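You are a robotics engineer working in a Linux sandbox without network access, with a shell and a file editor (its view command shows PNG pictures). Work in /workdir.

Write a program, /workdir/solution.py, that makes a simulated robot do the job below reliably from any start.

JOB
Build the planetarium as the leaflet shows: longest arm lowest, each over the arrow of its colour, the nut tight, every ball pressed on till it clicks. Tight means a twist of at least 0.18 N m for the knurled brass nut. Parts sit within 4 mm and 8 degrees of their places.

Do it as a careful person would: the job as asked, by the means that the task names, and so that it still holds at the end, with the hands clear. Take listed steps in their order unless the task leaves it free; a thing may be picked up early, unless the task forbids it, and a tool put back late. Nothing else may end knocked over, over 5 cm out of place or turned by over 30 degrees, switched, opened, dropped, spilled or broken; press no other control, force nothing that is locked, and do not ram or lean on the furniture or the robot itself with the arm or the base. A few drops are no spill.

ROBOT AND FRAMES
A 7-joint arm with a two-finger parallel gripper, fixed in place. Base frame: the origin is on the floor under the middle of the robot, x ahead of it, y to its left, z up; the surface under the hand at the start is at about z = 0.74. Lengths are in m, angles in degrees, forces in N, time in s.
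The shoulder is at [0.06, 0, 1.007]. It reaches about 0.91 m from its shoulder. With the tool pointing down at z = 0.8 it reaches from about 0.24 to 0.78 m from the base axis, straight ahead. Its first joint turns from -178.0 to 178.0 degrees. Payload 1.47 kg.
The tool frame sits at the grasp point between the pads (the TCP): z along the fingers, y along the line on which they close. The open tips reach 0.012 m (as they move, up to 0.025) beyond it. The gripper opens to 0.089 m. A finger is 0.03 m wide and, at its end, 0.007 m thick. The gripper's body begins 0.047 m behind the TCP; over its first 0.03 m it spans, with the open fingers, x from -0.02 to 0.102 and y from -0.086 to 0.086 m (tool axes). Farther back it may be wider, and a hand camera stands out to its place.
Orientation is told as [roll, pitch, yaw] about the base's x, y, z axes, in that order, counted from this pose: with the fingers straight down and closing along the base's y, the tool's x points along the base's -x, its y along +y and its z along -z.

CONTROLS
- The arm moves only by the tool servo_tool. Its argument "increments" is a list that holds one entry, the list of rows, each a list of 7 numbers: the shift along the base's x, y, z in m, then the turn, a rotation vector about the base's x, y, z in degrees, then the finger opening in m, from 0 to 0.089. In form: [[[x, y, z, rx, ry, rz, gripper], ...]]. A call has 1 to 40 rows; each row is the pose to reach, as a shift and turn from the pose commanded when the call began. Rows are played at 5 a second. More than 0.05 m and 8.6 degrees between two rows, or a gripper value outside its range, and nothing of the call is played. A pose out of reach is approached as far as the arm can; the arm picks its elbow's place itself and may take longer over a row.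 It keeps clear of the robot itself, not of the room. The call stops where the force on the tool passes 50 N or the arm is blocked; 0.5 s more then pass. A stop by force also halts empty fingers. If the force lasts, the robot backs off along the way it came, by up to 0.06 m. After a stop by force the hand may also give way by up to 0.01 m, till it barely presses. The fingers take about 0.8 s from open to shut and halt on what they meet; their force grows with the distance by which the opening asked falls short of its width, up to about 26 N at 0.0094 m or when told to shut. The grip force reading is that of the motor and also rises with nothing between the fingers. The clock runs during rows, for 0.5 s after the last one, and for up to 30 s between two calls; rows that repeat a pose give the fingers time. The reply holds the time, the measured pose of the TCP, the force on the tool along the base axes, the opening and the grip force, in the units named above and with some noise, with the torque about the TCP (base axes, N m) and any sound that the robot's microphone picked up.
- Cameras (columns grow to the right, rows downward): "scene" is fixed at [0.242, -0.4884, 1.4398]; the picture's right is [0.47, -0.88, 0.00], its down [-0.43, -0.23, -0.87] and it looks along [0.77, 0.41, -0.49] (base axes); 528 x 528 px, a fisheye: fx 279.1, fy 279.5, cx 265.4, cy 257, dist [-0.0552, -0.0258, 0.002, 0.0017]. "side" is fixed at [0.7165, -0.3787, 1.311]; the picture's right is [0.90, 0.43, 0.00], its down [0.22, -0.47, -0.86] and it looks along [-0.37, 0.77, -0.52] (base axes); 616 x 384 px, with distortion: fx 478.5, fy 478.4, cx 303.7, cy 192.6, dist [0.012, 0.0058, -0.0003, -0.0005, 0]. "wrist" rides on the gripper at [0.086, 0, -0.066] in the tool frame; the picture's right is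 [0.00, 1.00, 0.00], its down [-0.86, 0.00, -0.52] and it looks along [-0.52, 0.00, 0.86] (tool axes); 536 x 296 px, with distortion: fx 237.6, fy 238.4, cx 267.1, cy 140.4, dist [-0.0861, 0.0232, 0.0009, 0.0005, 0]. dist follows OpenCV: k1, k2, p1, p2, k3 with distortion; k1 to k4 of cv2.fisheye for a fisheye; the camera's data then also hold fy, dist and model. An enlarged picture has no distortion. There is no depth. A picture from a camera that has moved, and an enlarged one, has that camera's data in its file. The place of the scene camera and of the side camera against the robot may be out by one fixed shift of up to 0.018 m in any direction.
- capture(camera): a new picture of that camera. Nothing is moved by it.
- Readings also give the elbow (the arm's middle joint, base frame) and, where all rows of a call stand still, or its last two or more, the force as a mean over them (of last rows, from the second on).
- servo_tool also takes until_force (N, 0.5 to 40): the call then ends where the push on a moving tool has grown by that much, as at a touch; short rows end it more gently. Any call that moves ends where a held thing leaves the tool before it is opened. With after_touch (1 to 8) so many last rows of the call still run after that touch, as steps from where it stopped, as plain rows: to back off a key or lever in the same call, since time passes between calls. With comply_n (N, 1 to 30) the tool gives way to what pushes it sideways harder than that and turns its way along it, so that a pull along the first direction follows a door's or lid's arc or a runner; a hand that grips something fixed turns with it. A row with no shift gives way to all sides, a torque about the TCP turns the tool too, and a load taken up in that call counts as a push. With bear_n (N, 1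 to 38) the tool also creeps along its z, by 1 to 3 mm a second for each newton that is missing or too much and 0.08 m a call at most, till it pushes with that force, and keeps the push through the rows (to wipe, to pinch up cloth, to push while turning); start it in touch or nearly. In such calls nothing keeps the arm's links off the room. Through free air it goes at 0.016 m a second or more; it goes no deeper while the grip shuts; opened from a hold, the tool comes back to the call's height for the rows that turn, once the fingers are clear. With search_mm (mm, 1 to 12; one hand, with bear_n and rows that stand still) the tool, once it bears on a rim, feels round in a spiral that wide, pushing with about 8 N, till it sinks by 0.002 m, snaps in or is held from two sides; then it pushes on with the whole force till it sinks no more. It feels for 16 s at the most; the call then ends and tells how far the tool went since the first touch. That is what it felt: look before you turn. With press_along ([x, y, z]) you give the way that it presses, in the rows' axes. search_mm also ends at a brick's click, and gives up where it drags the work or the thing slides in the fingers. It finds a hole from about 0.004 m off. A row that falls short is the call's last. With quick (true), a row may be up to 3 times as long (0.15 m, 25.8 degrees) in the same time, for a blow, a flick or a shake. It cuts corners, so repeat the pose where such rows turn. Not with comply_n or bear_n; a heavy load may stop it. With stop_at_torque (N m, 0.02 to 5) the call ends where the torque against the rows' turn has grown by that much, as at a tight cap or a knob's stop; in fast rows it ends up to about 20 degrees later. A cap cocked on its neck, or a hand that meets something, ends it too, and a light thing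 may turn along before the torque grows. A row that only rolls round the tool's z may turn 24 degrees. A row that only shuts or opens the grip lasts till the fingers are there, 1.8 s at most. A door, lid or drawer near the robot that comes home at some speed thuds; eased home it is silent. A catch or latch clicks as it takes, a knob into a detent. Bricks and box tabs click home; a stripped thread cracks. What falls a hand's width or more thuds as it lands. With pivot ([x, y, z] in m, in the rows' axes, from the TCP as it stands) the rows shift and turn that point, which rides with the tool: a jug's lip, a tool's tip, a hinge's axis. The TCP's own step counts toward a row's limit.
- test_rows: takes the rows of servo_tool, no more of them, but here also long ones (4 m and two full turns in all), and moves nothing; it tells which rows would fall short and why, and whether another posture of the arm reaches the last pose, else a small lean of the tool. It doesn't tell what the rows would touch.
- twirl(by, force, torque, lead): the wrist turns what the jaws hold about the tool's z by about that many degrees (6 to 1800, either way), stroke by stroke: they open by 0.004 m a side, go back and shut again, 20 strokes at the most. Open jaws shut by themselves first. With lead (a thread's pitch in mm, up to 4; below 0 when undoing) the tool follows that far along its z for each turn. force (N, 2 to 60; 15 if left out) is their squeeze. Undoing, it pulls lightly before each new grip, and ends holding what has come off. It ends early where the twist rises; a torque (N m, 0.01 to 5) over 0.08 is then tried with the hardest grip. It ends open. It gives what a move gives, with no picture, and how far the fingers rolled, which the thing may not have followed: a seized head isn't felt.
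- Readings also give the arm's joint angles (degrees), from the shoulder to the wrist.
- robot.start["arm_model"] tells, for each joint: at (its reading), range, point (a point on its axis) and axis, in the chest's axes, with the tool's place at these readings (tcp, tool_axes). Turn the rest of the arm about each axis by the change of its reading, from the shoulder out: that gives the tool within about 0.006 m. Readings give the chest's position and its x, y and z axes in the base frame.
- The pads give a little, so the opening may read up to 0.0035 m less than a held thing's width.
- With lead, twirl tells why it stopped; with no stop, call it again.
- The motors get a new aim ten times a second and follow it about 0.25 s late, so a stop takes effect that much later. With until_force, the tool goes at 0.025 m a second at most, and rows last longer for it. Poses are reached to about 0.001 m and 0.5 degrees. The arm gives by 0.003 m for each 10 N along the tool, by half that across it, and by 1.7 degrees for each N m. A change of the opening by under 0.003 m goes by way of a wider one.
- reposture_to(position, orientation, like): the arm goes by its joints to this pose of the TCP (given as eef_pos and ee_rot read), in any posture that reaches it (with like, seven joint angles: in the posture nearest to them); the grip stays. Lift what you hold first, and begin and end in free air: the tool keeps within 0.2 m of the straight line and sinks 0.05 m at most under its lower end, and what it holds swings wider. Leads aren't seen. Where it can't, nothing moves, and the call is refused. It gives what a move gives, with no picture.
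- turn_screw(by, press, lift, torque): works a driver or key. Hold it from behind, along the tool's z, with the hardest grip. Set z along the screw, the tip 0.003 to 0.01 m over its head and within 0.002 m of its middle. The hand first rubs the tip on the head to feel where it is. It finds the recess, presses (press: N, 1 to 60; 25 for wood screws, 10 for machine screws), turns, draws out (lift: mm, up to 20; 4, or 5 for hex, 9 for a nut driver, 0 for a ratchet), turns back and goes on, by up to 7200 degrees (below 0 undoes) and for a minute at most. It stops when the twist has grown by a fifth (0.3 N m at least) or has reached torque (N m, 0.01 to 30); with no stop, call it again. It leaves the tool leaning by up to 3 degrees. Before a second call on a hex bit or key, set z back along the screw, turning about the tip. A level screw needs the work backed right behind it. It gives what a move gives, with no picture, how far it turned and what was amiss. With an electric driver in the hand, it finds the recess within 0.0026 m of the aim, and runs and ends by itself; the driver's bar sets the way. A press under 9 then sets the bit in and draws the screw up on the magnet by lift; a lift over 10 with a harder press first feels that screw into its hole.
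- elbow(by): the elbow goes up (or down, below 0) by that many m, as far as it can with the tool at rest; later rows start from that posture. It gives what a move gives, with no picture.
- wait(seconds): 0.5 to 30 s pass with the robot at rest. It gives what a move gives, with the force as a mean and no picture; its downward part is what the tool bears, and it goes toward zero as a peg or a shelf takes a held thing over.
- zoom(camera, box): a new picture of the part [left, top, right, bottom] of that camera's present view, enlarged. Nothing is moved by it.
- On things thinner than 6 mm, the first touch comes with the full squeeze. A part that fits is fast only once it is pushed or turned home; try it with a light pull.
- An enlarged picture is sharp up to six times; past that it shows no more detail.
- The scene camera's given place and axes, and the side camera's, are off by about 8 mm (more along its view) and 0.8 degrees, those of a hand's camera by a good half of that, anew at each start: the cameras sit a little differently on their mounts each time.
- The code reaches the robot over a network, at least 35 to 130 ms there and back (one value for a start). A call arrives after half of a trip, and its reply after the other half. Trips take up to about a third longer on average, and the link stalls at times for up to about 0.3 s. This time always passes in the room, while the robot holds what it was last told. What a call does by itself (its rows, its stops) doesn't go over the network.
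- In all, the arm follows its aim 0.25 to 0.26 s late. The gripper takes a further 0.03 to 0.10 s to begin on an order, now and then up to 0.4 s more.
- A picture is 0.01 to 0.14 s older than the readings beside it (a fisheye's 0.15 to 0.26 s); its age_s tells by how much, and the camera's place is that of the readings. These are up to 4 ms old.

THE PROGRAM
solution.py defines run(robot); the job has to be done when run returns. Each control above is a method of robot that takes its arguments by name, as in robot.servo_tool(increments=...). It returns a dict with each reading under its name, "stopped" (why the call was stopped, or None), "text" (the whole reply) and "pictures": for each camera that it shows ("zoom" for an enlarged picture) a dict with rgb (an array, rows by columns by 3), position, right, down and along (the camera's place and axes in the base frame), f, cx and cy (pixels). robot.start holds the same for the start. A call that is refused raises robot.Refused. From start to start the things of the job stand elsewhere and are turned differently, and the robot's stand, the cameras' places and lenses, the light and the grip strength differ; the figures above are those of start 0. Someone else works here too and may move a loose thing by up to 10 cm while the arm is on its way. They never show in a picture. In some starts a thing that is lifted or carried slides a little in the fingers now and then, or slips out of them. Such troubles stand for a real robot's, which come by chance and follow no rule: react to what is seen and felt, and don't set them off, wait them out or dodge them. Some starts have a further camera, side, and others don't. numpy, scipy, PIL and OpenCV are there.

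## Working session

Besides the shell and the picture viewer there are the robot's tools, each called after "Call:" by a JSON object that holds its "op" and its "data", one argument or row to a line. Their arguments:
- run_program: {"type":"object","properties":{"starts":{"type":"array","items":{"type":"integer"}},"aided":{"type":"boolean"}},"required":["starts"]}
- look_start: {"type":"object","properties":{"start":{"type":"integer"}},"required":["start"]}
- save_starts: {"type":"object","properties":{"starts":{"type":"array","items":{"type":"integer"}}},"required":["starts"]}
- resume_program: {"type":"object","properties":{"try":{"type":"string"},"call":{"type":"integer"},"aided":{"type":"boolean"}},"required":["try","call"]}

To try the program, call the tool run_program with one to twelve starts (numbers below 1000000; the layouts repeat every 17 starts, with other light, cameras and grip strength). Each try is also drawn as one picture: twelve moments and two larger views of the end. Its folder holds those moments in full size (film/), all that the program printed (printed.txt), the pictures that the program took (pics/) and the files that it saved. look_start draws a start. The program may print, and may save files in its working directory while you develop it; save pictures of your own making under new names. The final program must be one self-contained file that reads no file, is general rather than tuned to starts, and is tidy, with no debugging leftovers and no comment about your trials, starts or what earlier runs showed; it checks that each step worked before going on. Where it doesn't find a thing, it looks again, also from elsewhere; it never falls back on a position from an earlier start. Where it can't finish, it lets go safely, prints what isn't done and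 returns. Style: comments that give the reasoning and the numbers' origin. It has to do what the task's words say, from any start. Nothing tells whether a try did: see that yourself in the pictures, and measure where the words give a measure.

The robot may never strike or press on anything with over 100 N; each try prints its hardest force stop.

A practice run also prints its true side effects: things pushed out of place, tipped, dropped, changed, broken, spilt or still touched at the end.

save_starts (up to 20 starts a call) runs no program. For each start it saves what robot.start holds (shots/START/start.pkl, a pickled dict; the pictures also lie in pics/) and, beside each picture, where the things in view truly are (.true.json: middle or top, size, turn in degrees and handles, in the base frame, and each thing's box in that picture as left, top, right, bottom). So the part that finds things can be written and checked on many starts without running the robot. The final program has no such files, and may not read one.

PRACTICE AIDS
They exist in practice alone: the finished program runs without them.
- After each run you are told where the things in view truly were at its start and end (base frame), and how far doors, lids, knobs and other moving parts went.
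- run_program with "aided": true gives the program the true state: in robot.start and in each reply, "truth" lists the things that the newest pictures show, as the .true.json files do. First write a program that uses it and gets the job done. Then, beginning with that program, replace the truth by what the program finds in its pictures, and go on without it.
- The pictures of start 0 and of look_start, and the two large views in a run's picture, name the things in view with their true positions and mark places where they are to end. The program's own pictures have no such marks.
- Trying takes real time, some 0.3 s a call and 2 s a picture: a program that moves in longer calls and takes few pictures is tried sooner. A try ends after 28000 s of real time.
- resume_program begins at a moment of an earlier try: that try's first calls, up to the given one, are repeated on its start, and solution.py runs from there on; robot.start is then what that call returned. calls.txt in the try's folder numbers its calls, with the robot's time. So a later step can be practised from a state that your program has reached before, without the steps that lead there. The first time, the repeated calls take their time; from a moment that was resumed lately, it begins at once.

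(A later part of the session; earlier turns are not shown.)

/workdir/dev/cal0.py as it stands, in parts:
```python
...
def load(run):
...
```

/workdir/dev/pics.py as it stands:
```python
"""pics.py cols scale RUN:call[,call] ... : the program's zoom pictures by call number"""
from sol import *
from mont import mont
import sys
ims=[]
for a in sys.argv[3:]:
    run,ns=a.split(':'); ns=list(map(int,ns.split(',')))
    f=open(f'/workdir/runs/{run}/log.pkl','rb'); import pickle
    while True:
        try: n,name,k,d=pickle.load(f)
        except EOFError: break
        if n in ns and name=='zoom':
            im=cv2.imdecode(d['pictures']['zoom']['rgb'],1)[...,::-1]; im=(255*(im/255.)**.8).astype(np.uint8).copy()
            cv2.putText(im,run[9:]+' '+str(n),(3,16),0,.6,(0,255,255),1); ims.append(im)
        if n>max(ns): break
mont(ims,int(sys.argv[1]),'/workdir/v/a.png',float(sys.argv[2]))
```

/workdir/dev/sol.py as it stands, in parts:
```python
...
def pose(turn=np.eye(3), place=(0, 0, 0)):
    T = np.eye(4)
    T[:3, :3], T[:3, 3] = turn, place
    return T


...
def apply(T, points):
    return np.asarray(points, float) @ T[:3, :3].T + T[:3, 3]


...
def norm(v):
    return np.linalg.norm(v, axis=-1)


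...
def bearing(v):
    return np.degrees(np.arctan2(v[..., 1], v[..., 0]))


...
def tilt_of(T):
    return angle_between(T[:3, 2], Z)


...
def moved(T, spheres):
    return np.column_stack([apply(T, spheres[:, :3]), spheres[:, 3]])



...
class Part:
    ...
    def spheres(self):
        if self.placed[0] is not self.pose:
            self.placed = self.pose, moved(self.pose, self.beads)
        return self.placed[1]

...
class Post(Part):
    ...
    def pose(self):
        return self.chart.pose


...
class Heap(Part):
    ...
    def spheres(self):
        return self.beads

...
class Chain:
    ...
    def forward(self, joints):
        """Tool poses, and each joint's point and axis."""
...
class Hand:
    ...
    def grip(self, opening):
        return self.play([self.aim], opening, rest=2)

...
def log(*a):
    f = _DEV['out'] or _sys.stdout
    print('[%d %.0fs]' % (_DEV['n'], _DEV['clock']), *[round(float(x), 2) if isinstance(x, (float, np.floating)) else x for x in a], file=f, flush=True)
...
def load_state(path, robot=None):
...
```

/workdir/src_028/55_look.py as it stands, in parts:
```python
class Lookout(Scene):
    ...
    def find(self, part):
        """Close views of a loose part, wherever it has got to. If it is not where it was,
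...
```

```bash
cd /workdir; for r in 023_start100 024_start117 026_start134 028_start151; do echo == $r; n=$(grep -n "plan yellow arm" runs/$r/out.txt | head -1 | cut -d: -f1); sed -n "$n,+9p" runs/$r/out.txt | cut -c1-200; done; echo; n=$(grep -n "plan teal arm" runs/024_start117/out.txt | head -1 | cut -d: -f1); sed -n "$n,+9p" runs/024_start117/out.txt | cut -c1-200; cd dev; cat raw.py | head -20; python3 raw.py 028_start151 234 238 | cut -c1-400
```

```text
== 023_start100
[236 392s] plan yellow arm True 5.97 2.43 28 42.0 42 [-14.35   0.    27.44] lean 33.0
[237 402s]   reposture [ 29.4  54.3  -2.4  56.6 -28.9  83.3 118. ] 2.4
[239 404s] confirm yellow arm 0.91 [681.05 192.81 739.8 ] [-0.35 -0.02 -0.18] [ 0.   -0.01  0.  ]
[239 404s] confirm yellow arm 0.93 [681.17 192.76 739.63] [ 0.12 -0.05 -0.17] [-0.03  0.01 -0.11]
[243 410s]   lower [-1.24 -1.46  0.44] [-0.01  0.09 -0.32]
[246 413s]   at grasp [ 0.46  0.64 -0.26] [ 0.   0.3 -0.7]
[247 414s]   shut 27.8 [ 0.05 -0.15 -0.12]
[249 424s]   reposture [ -3.9 -15.8  -1.2 139.5  39.1  40.9 -76.8] 1.51
[251 426s] grip yellow arm 0.17 [-13.63  -0.19  27.29] [-0.02 -0.23 -0.26] [-0.03  0.04 -0.04] 27.4
[251 426s] TROUBLE yellow arm it is not seen in the hand
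== 024_start117
[245 445s] plan yellow arm True 5.58 2.64 28 42.0 42 [-14.35   0.    27.91] lean 33.0
[248 455s] confirm yellow arm 0.91 [681.31 192.95 739.75] [ 0.13  0.22 -0.17] [ 0.    0.   -0.08]
[248 455s] confirm yellow arm 0.8 [681.27 192.79 740.02] [-0.03 -0.16  0.27] [0.01 0.03 0.09]
[252 461s]   lower [ 0.77 -0.12  0.15] [-0.14  0.06  0.08]
[254 463s]   at grasp [-0.03 -0.02  0.35] [-0.7 -0.3  0.3]
[255 464s]   shut 28.0 [-0.15  0.04  0.05]
[257 474s]   reposture [ -5.9 -15.5   0.4 138.9  39.6  41.9 -77.8] 0.57
[259 476s] grip yellow arm 0.97 [-14.65  -0.08  28.35] [-0.02 -0.09  0.07] [-0.03  0.27  0.05] 28.0
[260 476s] chart 0.99 [525.96  37.68 740.44] [ 0.03 -0.13  0.  ] [ 0.   -0.   -0.03]
[261 478s]   over seat [ 0.11  0.27 84.5 ] 0.32
== 026_start134
[244 404s] plan yellow arm True 5.61 2.47 28 42.0 42 [-14.35   0.    27.52] lean 33.0
[245 414s]   reposture [ 28.6  53.9  -0.8  57.2 -30.2  83.  118.5] 0.8
[247 416s] confirm yellow arm 0.94 [681.03 193.05 739.84] [-0.19  0.23 -0.29] [-0.   -0.    0.04]
[247 416s] confirm yellow arm 0.94 [681.1  192.9  739.98] [ 0.08 -0.15  0.13] [-0.02  0.03 -0.09]
[249 420s]   lower [ 0.52 -0.45 -0.68] [0.41 0.08 0.06]
[252 423s]   at grasp [-0.28 -0.55 -0.28] [-0.3  0.  -0.6]
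[253 425s]   shut 28.0 [-0.09  0.27  0.19]
[255 434s]   reposture [ -3.9 -15.5  -1.5 138.9  38.9  41.8 -77.6] 1.6
[257 436s] grip yellow arm 0.18 [-14.22   0.11  28.62] [0.03 0.08 0.92] [ 0.01 -0.03 -0.03] 27.6
[257 436s] TROUBLE yellow arm it is not seen in the hand
== 028_start151
[224 312s] plan yellow arm True 5.62 2.4 28 42.0 42 [-14.35   0.    27.35] lean 33.0
[225 318s]   reposture [ 28.8  53.4  -1.3  57.8 -29.7  82.5 118.5] 1.3
[227 320s] confirm yellow arm 0.95 [681.45 192.85 740.37] [ 0.26  0.16 -0.17] [ 0.    0.   -0.01]
[227 320s] confirm yellow arm 0.95 [681.36 192.76 740.54] [-0.09 -0.09  0.17] [0.   0.03 0.1 ]
[230 325s]   lower [ 1.78 -0.1  -1.  ] [ 0.2  -0.28  0.16]
[233 328s]   at grasp [-0.82  0.3   0.5 ] [ 0.5  0.  -0.9]
[234 330s]   shut 28.0 [ 0.01  0.07 -0.23]
[236 338s]   reposture [ -4.5 -15.8  -0.8 139.3  39.2  41.3 -77.6] 0.8
[238 340s] grip yellow arm 0.16 [-15.28  -0.12  29.42] [-0.06 -0.1   1.84] [-0.04  0.08  0.05] 27.3
[238 340s] TROUBLE yellow arm it is not seen in the hand

[193 343s] plan teal arm True 5.89 2.73 28 42.0 42 [-15.14   0.    27.25] lean 40.0
[194 354s]   reposture [ 47.5  10.9   0.8 127.7 -51.3  55.7 127.2] 0.8
[196 356s] confirm teal arm 1.0 [457.   247.16 746.2 ] [-0.16 -0.09 -0.1 ] [ 0.    0.   -0.05]
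[196 356s] confirm teal arm 0.98 [457.07 247.2  746.28] [0.08 0.03 0.08] [ 0.01 -0.02  0.  ]
[199 361s]   lower [-0.18  0.33  0.61] [-0.1   0.38 -0.01]
[199 361s]   at grasp [-0.18  0.33  0.61] [-0.1   0.38 -0.01]
[200 362s]   shut 28.0 [ 0.2  -0.03  0.02]
[203 369s]   <servo_tool> stopped in row 8: the held thing left the tool; the commanded pose is now the measured one
[203 369s] TROUBLE teal arm the hand did not get there
[207 374s] review ['teal arm']
from sol import *
import sys,pickle
f=open('/workdir/runs/%s/log.pkl'%sys.argv[1],'rb'); a,b=map(int,sys.argv[2:4])
while True:
    try: n,name,k,d=pickle.load(f)
    except EOFError: break
    if n>b: break
    if n>=a:
        if isinstance(d,str): print(n,name,d[:100]); continue
        if 'eef_pos' in d: print(n,name[:6],'t%.1f'%d['clock'],np.round(1000*np.array(d['eef_pos'])),np.round(d['ee_rot']),'F',d['force'],'gap %.1f'%(1000*d['finger_gap']),d['grip_force'],len(k['increments'][0]) if 'increments' in k else '',(d['stopped'] or '')[:50],d['text'].partition('heard:')[2][:14].split('\n')[0])
        elif name!='zoom': print(n,name,d['text'][:160])
234 servo_ t329.9 [680. 196. 772.] [ 0. 33. 97.] F [0.1, 0.1, 0.9] gap 28.0 27.6 3  
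235 servo_ t333.1 [680. 196. 814.] [ 0. 33. 97.] F [0.6, 0.4, 0.2] gap 28.0 28.1 12  
236 repost t338.4 [515.  26. 981.] [   0.   33. -134.] F [-1.3, 0.7, 1.6] gap 27.3 27.9   
237 servo_ t340.5 [515.  26. 934.] [   0.   33. -134.] F [0.4, -1.0, 0.6] gap 27.3 27.8 7  
```

```bash
cd /workdir; ls runs/026_start134 | grep -v state_; ls runs/026_start134/pics | head -5; ls runs/026_start134/pics | wc -l; sed -n 250,260p runs/026_start134/calls.txt | cut -c1-150; ls runs/023_start100/pics | wc -l; for r in 023_start100 026_start134; do grep -n -A8 "TROUBLE yellow arm" runs/$r/out.txt | grep -v "guess\|parking" | cut -c1-170 | head -14; done
```

```text
calls.txt
film.png
out.txt
printed.txt
solution.py
0
250 421.0 s servo_tool
251 422.0 s servo_tool
252 423.0 s servo_tool
253 424.6 s servo_tool
254 427.9 s servo_tool
255 433.8 s reposture_to
256 435.8 s servo_tool
257 435.9 s zoom
258 438.8 s wait
259 439.5 s test_rows
260 440.9 s servo_tool
0
218:[251 426s] TROUBLE yellow arm it is not seen in the hand
219-[255 430s] grip yellow arm 0.2 [-13.65  -0.17  27.3 ] [-0.03 -0.2  -0.24] [-0.01  0.04 -0.06] 27.4
220:[255 430s] TROUBLE yellow arm it is not seen in the hand
221-[259 433s] grip yellow arm 0.18 [-13.66  -0.19  27.32] [-0.03 -0.22 -0.22] [-0.02  0.03 -0.04] 27.4
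222:[259 433s] TROUBLE yellow arm it is not seen in the hand
223-[261 435s] grip yellow arm 0.18 [-13.7   -0.16  27.36] [-0.04 -0.2  -0.17] [-0.01  0.05 -0.05] 27.4
--
234:[264 474s] TROUBLE yellow arm the hand did not get there
235-[268 479s] review ['yellow arm']
236-[268 479s]    cand yellow arm [652.92 165.87 740.  ] 0.48 0.2 0.62
237-[268 479s]    cand yellow arm [729.04 160.29 740.17] 0.2 0.17 0.58
238-[268 479s]    cand yellow arm [728.76 164.99 740.11] 0.29 0.16 0.5
239-[268 479s]    cand yellow arm [680.59 173.63 740.17] 0.27 0.09 0.34
209:[257 436s] TROUBLE yellow arm it is not seen in the hand
210-[261 441s] grip yellow arm 0.16 [-14.16   0.2   28.53] [0.03 0.18 0.81] [ 0.03 -0.02 -0.03] 27.6
211:[261 441s] TROUBLE yellow arm it is not seen in the hand
212-[265 446s] grip yellow arm 0.17 [-14.18   0.23  28.54] [0.03 0.2  0.83] [ 0.06 -0.03 -0.07] 27.6
213:[265 446s] TROUBLE yellow arm it is not seen in the hand
214-[267 449s] grip yellow arm 0.17 [-14.18   0.23  28.57] [0.04 0.21 0.85] [ 0.13 -0.03 -0.16] 27.6
--
224:[270 487s] TROUBLE yellow arm the hand did not get there
225-[274 493s] review ['yellow arm']
226-[274 493s]    cand yellow arm [424.37 258.13 746.4 ] 0.42 0.3 0.94
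227-[274 493s]    cand yellow arm [495.2  343.22 746.3 ] 0.42 0.26 0.39
228-[274 493s]    cand yellow arm [515.92 317.42 746.36] 0.26 0.26 0.68
229-[274 493s]    cand yellow arm [505.72 327.12 746.46] 0.21 0.23 0.39
232-[274 493s] untangle yellow arm 1 1.23ls: cannot access 'runs/026_start134/pics': No such file or directory
ls: cannot access 'runs/026_start134/pics': No such file or directory
ls: cannot access 'runs/023_start100/pics': No such file or directory
```

```bash
cd /workdir/dev; cat > t17.py <<'E'
from sol import *
job=load_state('/workdir/runs/028_start151/state_0235_held_yellow_arm.pkl')
h=job.hand; q0=h.joints; q1=np.array([ -4.5,-15.8,-0.8,139.3,39.2,41.3,-77.6]); print(q0)
p=job.arms['yellow']; print(p.grip)
for s in np.linspace(0,1,21):
    T=h.chain.forward((q0+(q1-q0)*s)[None])[0][0]; L=moved(T,job.room.load); P=T@p.grip
    d={n:(norm(L[:,None,:3]-t.spheres()[:,:3])-L[:,3:]-t.spheres()[:,3]).min() for n,t in job.room.things.items() if t.pose is not None and len(t.spheres())}
    n=min(d,key=d.get); print('%.2f'%s,T[:3,3].round(),'tip',apply(P,[116,0,0]).round(),'bearing %.0f tilt %.0f'%(bearing(P[:3,0]),tilt_of(P)),n,round(d[n]))
print({n:t.pose[:3,3].round() for n,t in job.room.things.items() if t.pose is not None})
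E
python3 t17.py; ls /workdir/runs/028_start151/film; python3 - <<'E'
import pickle
f=open('/workdir/runs/028_start151/log.pkl','rb')
while True:
    n,name,k,d=pickle.load(f)
    if n in(235,236): print(n,name,str(k)[:300],d['text'])
    if n>236: break
E
```

```text
[ 29.2  56.4  -2.4  60.2 -29.3  78.  120.5]
[[ -0.84  -0.     0.54 -14.23]
 [ -0.     1.     0.    -0.01]
 [ -0.54   0.    -0.84  27.91]
 [  0.     0.     0.     1.  ]]
0.00 [679. 195. 813.] tip [665. 307. 782.] bearing 97 tilt 0 leaflet 62
0.05 [674. 187. 822.] tip [646. 298. 799.] bearing 103 tilt 7 leaflet 72
0.10 [669. 179. 831.] tip [627. 287. 818.] bearing 109 tilt 12 orange arm 78
0.15 [663. 171. 841.] tip [609. 275. 838.] bearing 115 tilt 18 orange arm 86
0.20 [656. 164. 850.] tip [591. 261. 858.] bearing 121 tilt 22 teal arm 96
0.25 [650. 157. 861.] tip [574. 244. 878.] bearing 127 tilt 26 teal arm 77
0.30 [642. 149. 871.] tip [558. 226. 897.] bearing 135 tilt 30 teal arm 57
0.35 [635. 142. 882.] tip [543. 207. 913.] bearing 143 tilt 32 teal arm 43
0.40 [627. 135. 892.] tip [528. 186. 928.] bearing 151 tilt 34 teal arm 39
0.45 [619. 128. 903.] tip [515. 165. 941.] bearing 160 tilt 34 teal arm 45
0.50 [611. 120. 913.] tip [503. 143. 951.] bearing 169 tilt 34 teal arm 55
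0.55 [603. 112. 923.] tip [492. 121. 958.] bearing 178 tilt 33 teal arm 66
0.60 [594. 104. 933.] tip [481.  99. 963.] bearing -174 tilt 32 teal arm 76
0.65 [585.  96. 942.] tip [472.  78. 965.] bearing -167 tilt 30 post 72
0.70 [576.  87. 950.] tip [464.  57. 966.] bearing -161 tilt 27 post 67
0.75 [567.  77. 958.] tip [458.  37. 965.] bearing -156 tilt 23 post 64
0.80 [557.  68. 964.] tip [452.  17. 963.] bearing -151 tilt 19 post 63
0.85 [547.  58. 970.] tip [447.  -1. 960.] bearing -147 tilt 15 post 62
0.90 [537.  47. 975.] tip [443. -20. 956.] bearing -142 tilt 10 post 63
0.95 [526.  36. 978.] tip [439. -38. 953.] bearing -138 tilt 5 post 66
1.00 [515.  25. 981.] tip [436. -55. 950.] bearing -134 tilt 0 post 69
{'star chart': array([526.,  38., 741.]), 'post': array([526.,  38., 741.]), 'blue arm': array([526.,  38., 775.]), 'teal arm': array([526.,  38., 787.]), 'orange arm': array([566., 271., 746.]), 'red arm': array([663., 481., 740.]), 'green arm': array([579., 439., 746.]), 'white arm': array([348., 448., 747.]), 'brown arm': array([396., 576., 741.]), 'nut': array([ 652., -321.,  741.]), 'sun': array([674.,  34., 766.]), 'red planet': array([ 349., -157.,  757.]), 'green planet': array([ 518., -404.,  753.]), 'white planet': array([ 463., -402.,  752.]), 'brown planet': array([382., -71., 750.]), 'moon': array([ 427., -132.,  755.]), 'blue planet': array([ 377., -484.,  755.]), 'teal planet': array([ 319., -374.,  755.]), 'yellow planet': array([ 671., -171.,  760.]), 'orange planet': array([563., -98., 761.]), 'ring': array([ 509., -305.,  757.]), 'cloths': array([0., 0., 0.]), 'bumps': array([0., 0., 0.]), 'peg tray': array([ 475., -235.,  741.]), 'plain tray': array([475., 355., 741.]), 'leaflet': array([740., 114., 741.])}
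00_0s.png
01_26s.png
02_62s.png
03_90s.png
04_119s.png
05_170s.png
06_213s.png
07_298s.png
08_382s.png
09_476s.png
10_656s.png
11_707s.png
235 servo_tool {'increments': [[[0.0, 0.0, 0.001, 0.0, 0.0, 0.0, 0.016], [0.0, 0.0, 0.003, 0.0, 0.0, 0.0, 0.016], [0.0, 0.0, 0.005, 0.0, 0.0, 0.0, 0.016], [0.0, 0.0, 0.006, 0.0, 0.0, 0.0, 0.016], [0.0, 0.0, 0.009, 0.0, 0.0, 0.0, 0.016], [0.0, 0.0, 0.015, 0.0, 0.0, 0.0, 0.016], [0.0, 0.0, 0.021, 0.0, 0.0, 0.0, 0.01 clock: 333.1
eef_pos: [0.6796, 0.1956, 0.8141]
ee_rot: [0.1, 33.0, 97.2]
force: [0.6, 0.4, 0.2]
ft_torque: [-0.03, 0.0, -0.01]
finger_gap: 0.028
grip_force: 28.1
joint angles: [29.2, 56.4, -2.4, 60.2, -29.3, 78.0, 120.5]
elbow: [0.2996, 0.1307, 1.1269]
joints allow a turn about the tool's z of: [60.0, -300.0]
chest position: [0.0001, -0.0, 1.0069]
chest axes: [[1.0, 0.0, 0.0], [0.0, 1.0, 0.0], [0.0, 0.0, 1.0]]
236 reposture_to {'position': [0.5145786115096782, 0.02630538876700077, 0.9806063083136397], 'orientation': [0.06228471819211606, 32.965503842334556, -134.29731446296674], 'like': [-5.2366371125416755, -15.783554524180174, -0.0006964426989726079, 139.282817174711, 39.59544163650682, 41.44817848213414, -77.7341863737 clock: 338.4
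eef_pos: [0.5146, 0.0255, 0.9807]
ee_rot: [0.2, 32.9, -134.2]
force: [-1.3, 0.7, 1.6]
ft_torque: [-0.03, 0.02, -0.01]
finger_gap: 0.0273
grip_force: 27.9
joint angles: [-4.5, -15.8, -0.8, 139.3, 39.2, 41.3, -77.6]
elbow: [0.033, 0.0032, 1.3029]
chest position: [0.0001, -0.0, 1.0069]
chest axes: [[1.0, 0.0, 0.0], [0.0, 1.0, 0.0], [0.0, 0.0, 1.0]]
```

View /workdir/runs/028_start151/film.png

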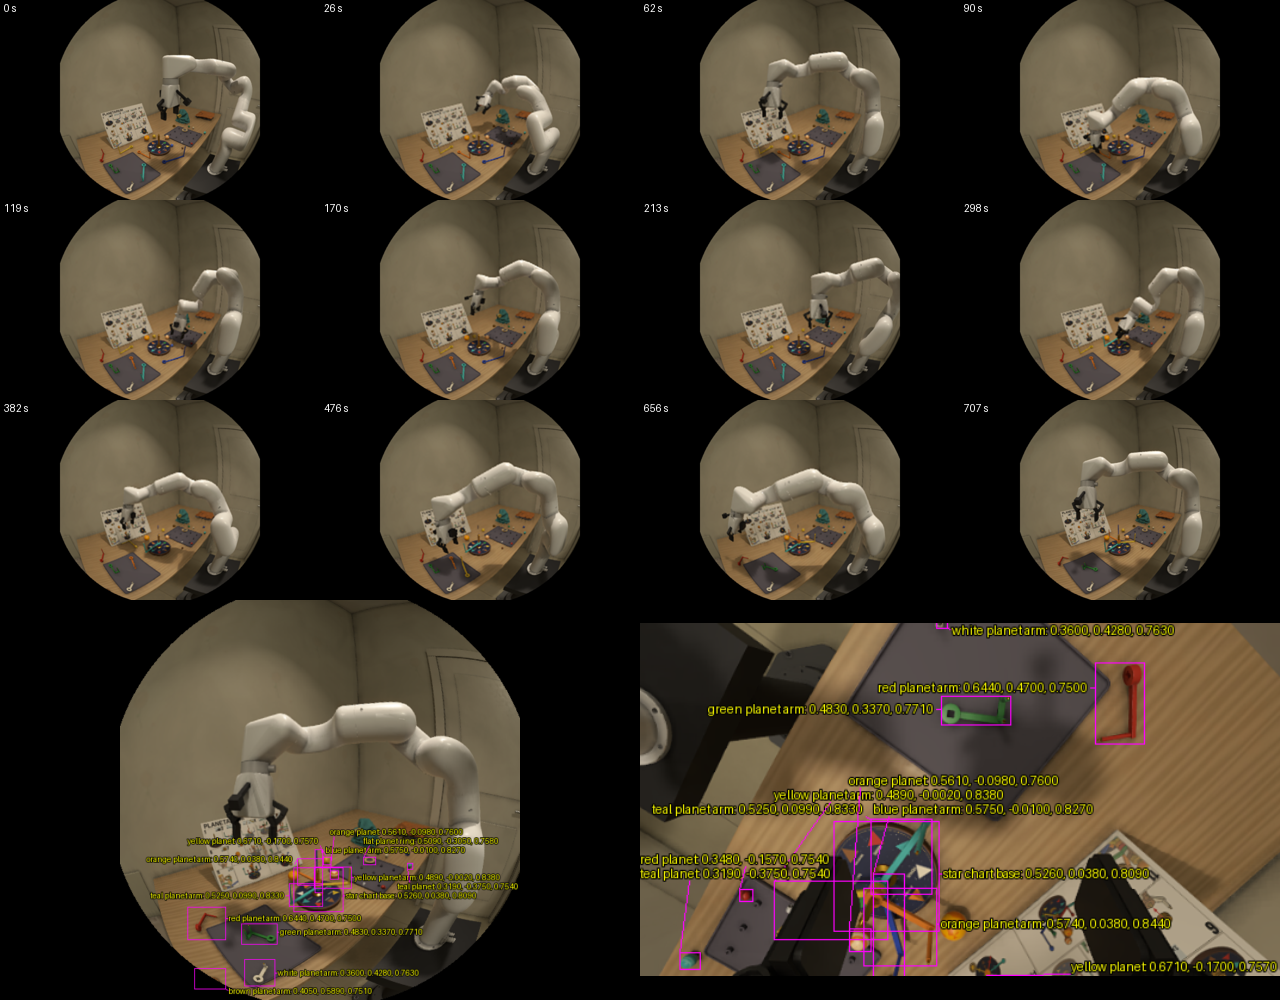

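```bash
cd /workdir; for r in 022_start49 023_start100 024_start117 026_start134 028_start151; do echo == $r; grep " shut \|left the tool\|not seen in the hand\|\] grip \|\] chart" runs/$r/out.txt | awk '/ shut /{n++} /grip /{print n, $0} /left the/{print n,"LEFT"} /chart/{if(n>4&&n<9)print "      ",$0}' | cut -c1-150 | awk '$1<10' | head -24; done
```

```text
== 022_start49
1 [93 98s] grip orange arm 0.96 [-0.28  0.02 26.4 ] [-0.16  0.01 -0.07] [ 0.05  0.82 -0.38] 28.0
2 [120 149s] grip blue planet 0.82 [-5.    0.21 22.  ] [0.15 0.21 0.47] [0. 0. 0.] 23.7
3 [146 194s] grip yellow planet 0.67 [-0.66 -0.01 10.26] [-0.03 -0.01  0.36] [-1.99 -0.07 -0.  ] 36.7
4 [168 238s] grip blue arm 0.97 [-14.85   0.08  27.73] [-0.11  0.02 -0.3 ] [-0.11  0.37  0.12] 28.0
5 [191 279s] grip teal arm 0.96 [-15.55   0.07  27.97] [-0.08  0.06  0.79] [ 0.12  0.22 -0.12] 28.0
6 [221 324s] grip yellow arm 0.94 [-15.23  -0.03  28.15] [ 0.05 -0.03  0.77] [-0.11  0.18  0.29] 28.1
7 [254 373s] grip orange arm 0.79 [-0.45 -0.08 26.6 ] [-0.09 -0.06 -0.14] [-0.14  0.01  1.62] 28.3
8 [282 417s] grip red arm 0.92 [-14.7    0.09  27.48] [-0.14  0.09 -0.  ] [-0.15 -0.04  0.04] 27.8
9 [310 462s] grip green arm 0.84 [ 0.13 -0.14 26.97] [ 0.25 -0.12  0.32] [-0.07 -0.7  -0.11] 28.1
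== 023_start100
1 [96 116s] grip orange arm 0.88 [-0.19 -0.   25.64] [-0.1  -0.07  0.09] [0.15 0.61 0.36] 28.1
2 [133 197s] grip blue planet 0.95 [-9.89  0.06 14.77] [0.12 0.06 0.12] [-0.01 -0.03 -0.  ] 23.5
3 [161 259s] grip yellow planet 0.66 [-0.3   0.09  9.8 ] [-0.15  0.09 -0.87] [-0.01  2.16  0.  ] 37.0
4 [182 312s] grip blue arm 0.89 [47.22  0.11 27.31] [-0.1   0.11  0.69] [ 0.05  0.34 -0.19] 10.0
5 [212 360s] grip teal arm 0.96 [-16.38   0.12  28.75] [0.11 0.11 2.13] [-0.17 -0.06  0.19] 27.9
6 [251 426s] grip yellow arm 0.17 [-13.63  -0.19  27.29] [-0.02 -0.23 -0.26] [-0.03  0.04 -0.04] 27.4
6 [255 430s] grip yellow arm 0.2 [-13.65  -0.17  27.3 ] [-0.03 -0.2  -0.24] [-0.01  0.04 -0.06] 27.4
6 [259 433s] grip yellow arm 0.18 [-13.66  -0.19  27.32] [-0.03 -0.22 -0.22] [-0.02  0.03 -0.04] 27.4
6 [261 435s] grip yellow arm 0.18 [-13.7   -0.16  27.36] [-0.04 -0.2  -0.17] [-0.01  0.05 -0.05] 27.4
6 LEFT
7 [286 519s] grip yellow arm 0.97 [ 0.4   6.01 14.17] [ 0.03 -0.02 -0.65] [-0.62  0.49 -0.03] 11.8
8 [311 569s] grip yellow arm 0.58 [  6.16 115.99  37.35] [-0.04  0.13 -1.29] [ 0.32 -0.23 -0.24] 6.9
9 [343 641s] grip yellow arm 0.89 [-14.26   0.11  27.81] [-0.07  0.08  0.37] [ 1.   -0.02 -1.63] 27.9
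== 024_start117
1 [95 123s] grip orange arm 0.59 [-0.68 -0.07 25.52] [-0.12 -0.11 -0.88] [0.04 0.44 2.31] 27.8
2 [132 207s] grip blue planet 0.95 [-12.53  -0.07  15.96] [ 0.09 -0.07 -0.69] [ 0. -0. -0.] 23.6
3 [156 266s] grip yellow planet 0.96 [-0.13 -0.12 11.17] [-0.1  -0.12 -0.13] [-1.93  2.04 -0.  ] 36.4
4 [179 321s] grip blue arm 0.98 [46.61 -0.14 26.48] [-0.08 -0.14  0.68] [ 0.01  0.26 -0.19] 10.1
5 LEFT
6 [227 424s] grip teal arm 0.98 [34.69 -0.19 36.36] [ 0.04 -0.21  0.25] [ 0.1   0.05 -0.28] 10.0
7 [259 476s] grip yellow arm 0.97 [-14.65  -0.08  28.35] [-0.02 -0.09  0.07] [-0.03  0.27  0.05] 28.0
8 [284 524s] grip orange arm 0.76 [ 0.34 -0.02 26.5 ] [-0.08 -0.03  0.46] [-0.    0.11  3.64] 27.9
9 [314 575s] grip red arm 0.93 [-14.77  -0.01  28.27] [-0.1  -0.01 -0.23] [-0.06 -0.   -0.19] 27.8
== 026_start134
1 [117 150s] grip orange arm 0.8 [-0.43  0.16 26.55] [-0.12  0.15 -0.28] [0.06 1.21 0.17] 28.0
2 [156 233s] grip blue planet 0.99 [-12.12   0.15  15.76] [-0.1   0.15 -0.06] [-0. -0. -0.] 23.4
3 [180 286s] grip yellow planet 0.93 [-0.25  0.17 10.39] [-0.15  0.17 -0.11] [ 0.22  0.85 -0.  ] 36.5
4 [204 338s] grip blue arm 0.97 [46.57  0.15 26.15] [-0.13  0.16  0.93] [ 0.01  0.27 -0.01] 9.9
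5 [227 380s] grip teal arm 0.79 [-15.88   0.04  30.36] [0.37 0.03 2.4 ] [-0.41 -0.56  0.48] 28.0
6 [257 436s] grip yellow arm 0.18 [-14.22   0.11  28.62] [0.03 0.08 0.92] [ 0.01 -0.03 -0.03] 27.6
6 [261 441s] grip yellow arm 0.16 [-14.16   0.2   28.53] [0.03 0.18 0.81] [ 0.03 -0.02 -0.03] 27.6
6 [265 446s] grip yellow arm 0.17 [-14.18   0.23  28.54] [0.03 0.2  0.83] [ 0.06 -0.03 -0.07] 27.6
6 [267 449s] grip yellow arm 0.17 [-14.18   0.23  28.57] [0.04 0.21 0.85] [ 0.13 -0.03 -0.16] 27.6
6 LEFT
7 [293 538s] grip yellow arm 0.93 [-0.24  6.27  8.07] [-0.    0.26 -6.91] [-0.03  0.63 -0.38] 11.9
8 [316 594s] grip yellow arm 0.99 [ 28.67 116.09  15.43] [0.09 0.28 0.5 ] [0.38 0.37 0.12] 6.8
9 [343 654s] grip yellow arm 0.96 [ -12.3  -115.68   26.58] [-0.08  0.07 -0.17] [-0.03 -0.64 -0.07] 6.6
== 028_start151
1 [92 97s] grip orange arm 0.97 [ 0.2  -0.21 25.98] [-0.11 -0.26 -0.14] [0.08 0.52 0.41] 28.0
2 [124 148s] grip blue planet 0.82 [-4.6  -0.1  21.96] [-0.16 -0.1  -0.66] [0.02 0.   0.02] 24.6
3 [151 192s] grip yellow planet 0.76 [-0.42 -0.33 11.45] [-0.11 -0.33 -0.39] [-2.15 -0.21  0.01] 36.3
4 [173 231s] grip blue arm 0.94 [46.77 -0.23 27.06] [-0.08 -0.26  0.86] [-0.02  0.36  0.05] 9.7
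5 [202 276s] grip teal arm 0.83 [-17.38  -0.1   28.94] [ 0.04 -0.1   2.97] [ 0.02 -0.52 -0.02] 27.9
6 [238 340s] grip yellow arm 0.16 [-15.28  -0.12  29.42] [-0.06 -0.1   1.84] [-0.04  0.08  0.05] 27.3
6 [242 344s] grip yellow arm 0.16 [-14.7   -0.17  28.63] [ 0.01 -0.16  0.86] [-0.02  0.01 -0.  ] 27.3
6 [246 348s] grip yellow arm 0.18 [-14.73  -0.27  28.71] [ 0.01 -0.25  0.95] [-0.03 -0.01 -0.01] 27.3
6 [248 350s] grip yellow arm 0.18 [-14.79  -0.23  28.78] [ 0.01 -0.21  1.03] [-0.04 -0.    0.  ] 27.3
6 LEFT
7 [273 406s] grip yellow arm 0.83 [ 0.    5.38 15.61] [ 0.01 -0.6   0.25] [0.17 0.05 0.83] 11.8
8 [300 452s] grip yellow arm 0.98 [ -29.23 -115.81   10.44] [-0.15 -0.06 -0.7 ] [ 0.32 -0.64  0.13] 6.8
9 [329 510s] grip yellow arm 0.94 [-14.64  -0.24  28.29] [ 0.02 -0.21 -0.06] [-0.1   0.1   0.25] 28.3
```

```bash
cd /workdir/dev; cat > t18.py <<'E'
import glob,re,os,collections,numpy as np
S=collections.defaultdict(list)
for run in sorted(glob.glob('/workdir/runs/0[2-9][0-9]_start*')):
    if not os.path.exists(run+'/out.txt') or run.split('/')[-1]<'022': continue
    L=open(run+'/out.txt').read().split('\n')
    idx=[i for i,l in enumerate(L) if re.match(r'\[\d+ \d+s\] plan ',l)]
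    for i,j in zip(idx,idx[1:]+[len(L)]):
        m=re.match(r'\[\d+ \d+s\] plan (.*? arm) (True|False) \S+ \S+ (\S+) \S+ \S+ \[(.*?)\] lean (\S+)',L[i])
        if not m: continue
        T='\n'.join(L[i:j]); g=re.search(r'(\d+)s\] grip %s (\S+) \[.*?\] \[(.*?)\] \[(.*?)\] (\S+)'%m[1],T); sh=re.search(r'(\d+)s\]   shut',T)
        if not sh: continue
        lay=int(run.split('start')[1])%17
        key=(m[3],round(float(m[5])),m[1][:-4])
        left=T.find('left the tool')
        if not g or 0<=left<g.start(): S[key].append('LEFT(L%d)'%lay); continue
        s=float(g[3].split()[2])
        S[key].append('UNSEEN(L%d)'%lay if float(g[2])<.37 else '%.1f'%s+('(L%d)'%lay if s>1.6 else ''))
o='blue teal yellow orange red green white brown'.split()
for k in sorted(S,key=lambda k:(k[0],k[1],o.index(k[2]))):
    if k[0]=='28': print(k,' '.join(S[k]))
E
python3 t18.py | cut -c1-330
```

```text
('28', -33, 'blue') -0.9 UNSEEN(L13)
('28', -33, 'orange') -0.1 -0.0
('28', 0, 'blue') -0.1 -1.6 -0.6 -0.3 0.3 -0.6 -0.2 -0.0 0.3 0.4 0.2 -0.3 -0.2 0.4 -0.1 -0.5 0.3 -0.3 0.2 0.1 0.0 -0.6 -0.0 0.0 0.3 -0.4 0.9 -0.6 0.2 0.1 -0.1 -0.7 -0.3 0.3 0.2 0.2 -0.1 -0.0 -0.4 -0.1 0.2 -0.0 -0.6 0.3 0.1 -0.8 -0.1 0.1 0.1 -0.9 0.4 0.1 0.2 0.1 0.1 0.3 0.2 0.2 -0.1 -0.2 -0.1 0.2 0.2 -1.5 0.0 -0.1 0.6 0.6
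('28', 0, 'orange') -0.1 0.0 -0.1 0.5 -0.4 LEFT(L2) -0.6 -0.4 -0.2 0.3 -0.0 -0.1 -0.1 0.5 0.5 0.1 0.2 0.6 -0.1 0.1 0.9 -0.1 -0.0 -0.4 0.1 LEFT(L1) -0.1 0.1 -0.2 0.5 0.4 0.0 -0.2 0.3 0.6
('28', 0, 'red') 0.2 0.7 0.1 0.4 0.5 -0.1 -0.0 0.9 -0.3 -0.0 -0.3 0.1 0.3 -0.0 0.1 0.5 0.8 0.6 0.3 0.1 0.4 0.3 -0.0 0.4 0.4
('28', 0, 'green') 0.5 0.3 -0.3 LEFT(L5) LEFT(L5) 0.1 -0.9 0.1 -1.2 1.1 0.2 -0.1 0.2 -0.5 -0.0 -0.1 -0.0 0.3 0.2 -0.4 -0.2 -0.1 -0.2 -0.1 -0.1 -0.4 0.6 0.3 -0.1 0.1 0.1 -0.2 0.2 0.0 -1.0 -0.1 -0.1 -0.4 -0.1 -1.4 -0.3
('28', 0, 'white') 0.2 0.2 -0.1 -0.0 0.1 0.9 0.4 -0.1 -0.8 0.4 -0.2 -0.1 0.1 0.2 -2.5 -0.8 -0.1 0.0 -0.7 0.1 1.0 0.9 0.4 -0.2 -0.2 -0.3 -0.0 -0.4 -0.3 -0.0 -0.7 -0.2 0.5 0.3 0.7 -0.5 LEFT(L1) -0.0 -0.4 0.3 0.3 -1.4 -0.4 -0.3 0.1 -1.6 0.5 -0.1
('28', 0, 'brown') -0.4 -0.9 -0.6 0.1 -0.7 -0.1 -0.6 -0.5 -0.8 -0.3 -0.6 0.0 -0.6 0.3 -0.7 -0.6 0.6 -0.2 -1.2 -0.5 -0.2 -1.1 -0.1 -0.2 0.4 -0.5 -0.2 -0.7 -0.8 -0.5 -0.6 0.2 -0.4 -0.4 -0.9 -0.5 -0.7 0.1 -0.1 -0.6 -0.2 -0.3
('28', 15, 'orange') 0.7 -0.7 0.8 0.7 0.1 0.6 -0.3 -0.4 -0.2 -0.0 -0.1 0.7 1.4 0.5 0.7 -0.1 0.0 1.1 -0.0
('28', 15, 'red') 0.1 0.8 0.1 0.3 1.3 -0.2 -0.2 -1.0 -0.4 -1.8 0.6 -0.5 -1.9 0.2 1.2 -0.1 0.2 0.7 0.1 0.5 1.3 0.3 0.3 0.1
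('28', 15, 'green') 0.0 -0.1 0.3 0.1 0.3 0.3 -0.4 0.2 -1.2 -0.3 0.0 0.4 -0.3 -0.0 -0.0 -0.8
('28', 15, 'white') -0.4 0.6 -1.2 -0.5 -0.5 -0.2 1.8(L16) 0.9 -0.7 -0.7
('28', 15, 'brown') 0.0 -0.6 0.2 -0.2 0.2 0.1 0.1 0.6 -0.9 -0.8 -1.6 -0.3 -0.0
('28', 33, 'teal') -2.6
('28', 33, 'yellow') 0.5 -1.0 0.8 0.3 UNSEEN(L15) 0.4 -0.3 0.6 1.6(L1) -0.3 0.8 0.4 0.6 -0.4 1.2 -0.1 0.1 0.8 0.5 -0.3 0.2 0.1 0.3 1.2 0.0 0.0 0.4 0.4 0.1 0.9 -0.3 1.3 1.4 0.3 0.8 UNSEEN(L15) 0.2 -0.6 0.1 0.1 0.5 0.5 -0.7 0.9 0.0 0.8 0.4 1.5 -0.1 UNSEEN(L15) -0.1 -0.2
('28', 33, 'orange') 0.3 0.2 0.6
('28', 33, 'red') -0.0 0.3 -0.4 0.4 -0.2 0.1 -0.1 0.1 0.8 0.2 LEFT(L15)
('28', 33, 'white') 1.7(L5)
('28', 33, 'brown') 0.6 0.1 -0.1
('28', 40, 'blue') -0.3 0.5 0.1 0.7 0.1
('28', 40, 'teal') 0.4 1.2 -0.7 0.8 0.4 0.5 0.4 -0.0 2.1(L15) 0.9 1.7(L0) 0.7 0.3 0.4 1.4 1.3 1.1 1.0 -2.4 1.3 0.1 -0.2 1.0 1.1 0.9 LEFT(L15) 1.5 1.0 0.7 1.1 0.6 0.7 0.5 0.5 0.2 1.0 1.7(L8) 0.2 0.6 0.9 0.8 1.8(L13) 1.4 2.4(L15) 1.3 0.7 0.4 1.1 0.1 0.6 0.8 0.4 1.5 0.8 1.0 0.9 0.1 1.8(L11) 1.0 0.6 0.1 3.0(L15) 0.6
('28', 40, 'green') 0.1 0.2 -0.7 -0.2
('28', 48, 'blue') 1.7(L11)
('28', 48, 'teal') 1.1
('28', 48, 'yellow') -0.6 0.2 -0.0
```

```bash
cd /workdir/dev; cat > t19.py <<'E'
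from sol import *
import glob,re,os,sys
rows=[]
for col in ('teal','yellow'):
  for run in sorted(glob.glob('/workdir/runs/02[3-9]_start*')):
    F=sorted(glob.glob(run+'/state_*_held_%s_arm.pkl'%col))
    if not F: continue
    try: job=load_state(F[0])
    except Exception as e: continue
    n=int(os.path.basename(F[0]).split('_')[1]); p=job.arms[col]
    if abs(p.grip[0,3]+15)>2: continue
    L=[l for l in open(run+'/out.txt') if re.match(r'\[(\d+) ',l) and int(l[1:].split()[0])>n]
    q=job.hand.joints; info=[]; res=None
    for l in L:
        m=re.search(r'reposture \[(.*?)\]',l)
        if m:
            q1=np.array(m[1].split(),float); T=job.hand.chain.forward(np.linspace(q,q1,21))[0]@p.grip
            up=np.degrees(np.arcsin(T[:,2,0])); ro=np.degrees(np.arcsin(T[:,2,1]))
            info.append('pitch %.0f roll %.0f dq %s'%(up[np.abs(up).argmax()],ro[np.abs(ro).argmax()],(q1-q).round().astype(int))); q=q1
        if 'own swing' in l: info.append('own')
        if 'left the tool' in l: res=9; break
        g=re.search(r'grip \S+ arm (\S+) \[.*?\] \[(.*?)\]',l)
        if g: res=float(g[2].split()[2]) if float(g[1])>.37 else 8; break
    rows.append((col,int(run.split('start')[1])%17,res,' '.join(info)))
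for r in sorted(rows): print(*r)
E
python3 t19.py | awk '{k=$1" "$2; if(k!=p){printf "\n%s: ",k; p=k; first=1} printf "%s ", $3; if(first){s=""; for(i=4;i<=NF;i++) s=s" "$i; printf "(%s) ", s; first=0}}'
```

```text
teal 0: 0.74 () 1.03 1.71 
teal 1: 0.36 ( pitch -49 roll 23 dq [ 14 -18 2 -32 -98 37 231]) 0.4 0.7 0.72 1.34 
teal 2: 0.26 () 0.73 1.05 
teal 3: 0.08 ( own) 0.39 0.46 
teal 4: 0.49 () 0.62 1.11 
teal 5: 0.78 () 1.41 
teal 6: 0.1 () 0.22 1.3 1.51 
teal 7: 0.77 ( pitch -48 roll 22 dq [ -31 12 -8 -45 144 47 -246]) 1.03 1.13 
teal 8: 0.99 () 1.02 1.68 
teal 9: -2.36 ( pitch 38 roll 21 dq [ -29 -77 -1 96 72 -79 -184]) 0.21 0.86 
teal 10: -0.23 () 0.15 0.56 
teal 11: 0.89 () 0.96 1.05 1.76 
teal 12: 0.75 ( pitch 12 roll -8 dq [-38 -39 5 32 -38 -55 -85]) 1.03 
teal 13: 0.58 ( own) 0.62 1.12 1.78 
teal 14: 0.14 ( pitch 59 roll 26 dq [ -32 -26 -4 4 36 10 -133] pitch 59 roll -26 dq [ -42 -13 6 14 35 -10 -123]) 0.92 1.42 
teal 15: 2.13 () 2.4 2.97 9 
teal 16: 0.64 ( pitch -31 roll 13 dq [ -6 -20 4 -17 -109 0 202]) 0.9 1.31 1.53 
yellow 0: 0.05 ( pitch 29 roll -10 dq [ -47 -44 10 31 55 -16 -178]) 0.59 1.18 
yellow 1: 0.01 ( own) 0.1 0.13 0.89 1.62 
yellow 2: -0.28 ( pitch 27 roll 23 dq [ -59 -20 21 -25 53 61 -178]) 0.03 0.51 
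yellow 3: 0.43 () 0.75 
yellow 4: 0.41 () 0.53 
yellow 5: -0.72 ( pitch 37 roll 23 dq [ -53 -46 0 20 73 18 -221]) 0.14 0.57 
yellow 6: -0.42 ( pitch 5 roll 2 dq [-14 -29 -2 7 -20 61 -65]) 0.03 0.77 0.89 
yellow 7: -0.28 ( own) 0.83 
yellow 8: 0.39 () 1.24 1.33 
yellow 9: -0.07 ( pitch -28 roll 23 dq [ 6 -13 0 -31 -97 48 201]) 
yellow 10: 0.53 () 1.43 1.5 
yellow 11: -0.35 ( pitch 27 roll 28 dq [ -43 -18 -2 -6 95 23 -217]) 0.26 
yellow 12: -0.6 ( pitch -5 roll 9 dq [-11 26 3 -64 -54 44 26]) -0.03 0.2 
yellow 14: -0.09 () 0.24 0.81 
yellow 15: 0.07 ( pitch 35 roll -15 dq [ -41 -72 14 78 60 -34 -195]) 8 8 8 
yellow 16: -0.59 ( pitch -1 roll -1 dq [-31 -21 -7 -3 -20 60 -41]) -0.3 -0.22 0.34 
```

```bash
cd /workdir; n=$(grep -n "plan teal arm" runs/028_start151/out.txt | head -1 | cut -d: -f1); sed -n "$n,+22p" runs/028_start151/out.txt | cut -c1-200; grep "grip teal arm" runs/028_*/out.txt | cut -c1-150 | head -5; cd dev; python3 raw.py 028_start151 197 203 | cut -c1-200; python3 pics.py 3 1 028_start151:202,273,329
```

```text
[190 256s] plan teal arm True 6.22 2.74 28 42.0 42 [-15.14   0.    26.54] lean 40.0
[193 261s] confirm teal arm 1.0 [456.97 246.85 746.92] [ 0.44 -0.34 -0.1 ] [-0.   -0.01  0.03]
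[193 261s] confirm teal arm 0.98 [456.84 246.92 746.74] [-0.13  0.07 -0.18] [-0.02 -0.01 -0.01]
[196 266s]   lower [-1.38 -0.56 -0.71] [-0.25 -0.06 -0.1 ]
[197 267s]   at grasp [-0.28  0.24  0.09] [ 1.1 -0.6 -0.3]
[198 268s]   shut 27.9 [ 0.37 -0.1   0.03]
[202 276s] grip teal arm 0.83 [-17.38  -0.1   28.94] [ 0.04 -0.1   2.97] [ 0.02 -0.52 -0.02] 27.9
[203 276s] chart 0.99 [526.1   37.79 740.63] [0.23 0.26 0.01] [-0.   -0.   -0.03]
[204 278s]   over seat [ 0.17  0.16 95.6 ] 0.36
[205 280s]   <servo_tool> stopped in row 7: the force on the tool changed by as much as was asked; the commanded pose now lies on the row's line, as far along as the tool got
[205 280s]   lower [ 0.27  0.76 75.4 ] [ 0.6 -0.6 -1.3]
[206 282s]   rubbed [ 0.06 -0.03 -0.28] [-2.8 -1.3  3.6]
[207 285s]   rubbed [-0.4  -0.26 -0.71] [ 1.4 -0.5  1.6]
[208 287s]   rubbed [-0.65 -0.36 -1.29] [ 0.4 -0.2  3.5]
[209 290s]   rubbed [-0.19 -0.33 -2.81] [-4.6 -1.9  2.3]
[211 292s]   <servo_tool> stopped in row 2: the force on the tool changed by as much as was asked; the commanded pose now lies on the row's line, as far along as the tool got
[211 292s]   lower [-0.5  0.1 70.8] [-0.5 -0.9 -4.1]
[212 294s]   rubbed [ 0.31 -0.02 -2.29] [-3.  -1.1  1.7]
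[213 297s]   rubbed [-0.28 -0.23 -9.11] [ 1.4 -1.7  0.5]
[215 301s]   <servo_tool> stopped in row 14: the force on the tool changed by as much as was asked; the commanded pose now lies on the row's line, as far along as the tool got
[215 301s]   lower [0.2 0.1 2.7] [ 0.7 -1.1  1.1]
[218 306s] chart 1.0 [526.    37.94 740.64] [-0.1   0.15  0.01] [-0. -0. -0.]
[219 306s] check teal arm 0.92 [-0.11  0.24  0.75] [0.07 0.07 0.05]
runs/028_start137/out.txt:[127 149s] grip teal arm 0.92 [-15.77  -0.05  27.56] [ 0.03 -0.03  0.4 ] [-0.62 -0.02  0.73] 27.9
runs/028_start142/out.txt:[116 134s] grip teal arm 0.9 [-16.12   0.31  28.05] [0.07 0.31 1.51] [-0.15 -0.06  0.18] 28.0
runs/028_start143/out.txt:[119 151s] grip teal arm 0.96 [-16.19  -0.2   26.83] [-0.18 -0.16  0.77] [-2.41  0.01  2.95] 27.8
runs/028_start144/out.txt:[133 170s] grip teal arm 0.93 [-15.71  -0.11  27.66] [ 0.02 -0.09  0.99] [-0.15 -0.11  0.15] 28.0
runs/028_start145/out.txt:[128 152s] grip teal arm 0.96 [-15.48  -0.16  27.74] [-0.04 -0.14  0.86] [ 0.04  0.22 -0.1 ] 28.0
197 servo_ t266.6 [459. 242. 777.] [ -0.  40. -63.] F [1.1, -0.6, -0.3] gap 41.9 0.1 2  
198 servo_ t268.2 [459. 242. 777.] [ -0.  40. -63.] F [0.0, 0.4, -0.3] gap 27.9 27.3 3  
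199 servo_ t271.5 [459. 242. 819.] [ -0.  40. -64.] F [0.5, 0.0, -0.3] gap 27.9 27.8 12  
200 test_rows every row is in reach
201 servo_ t275.7 [520.  19. 932.] [   0.   40. -109.] F [0.1, -0.6, -0.1] gap 27.9 28.3 16  
```

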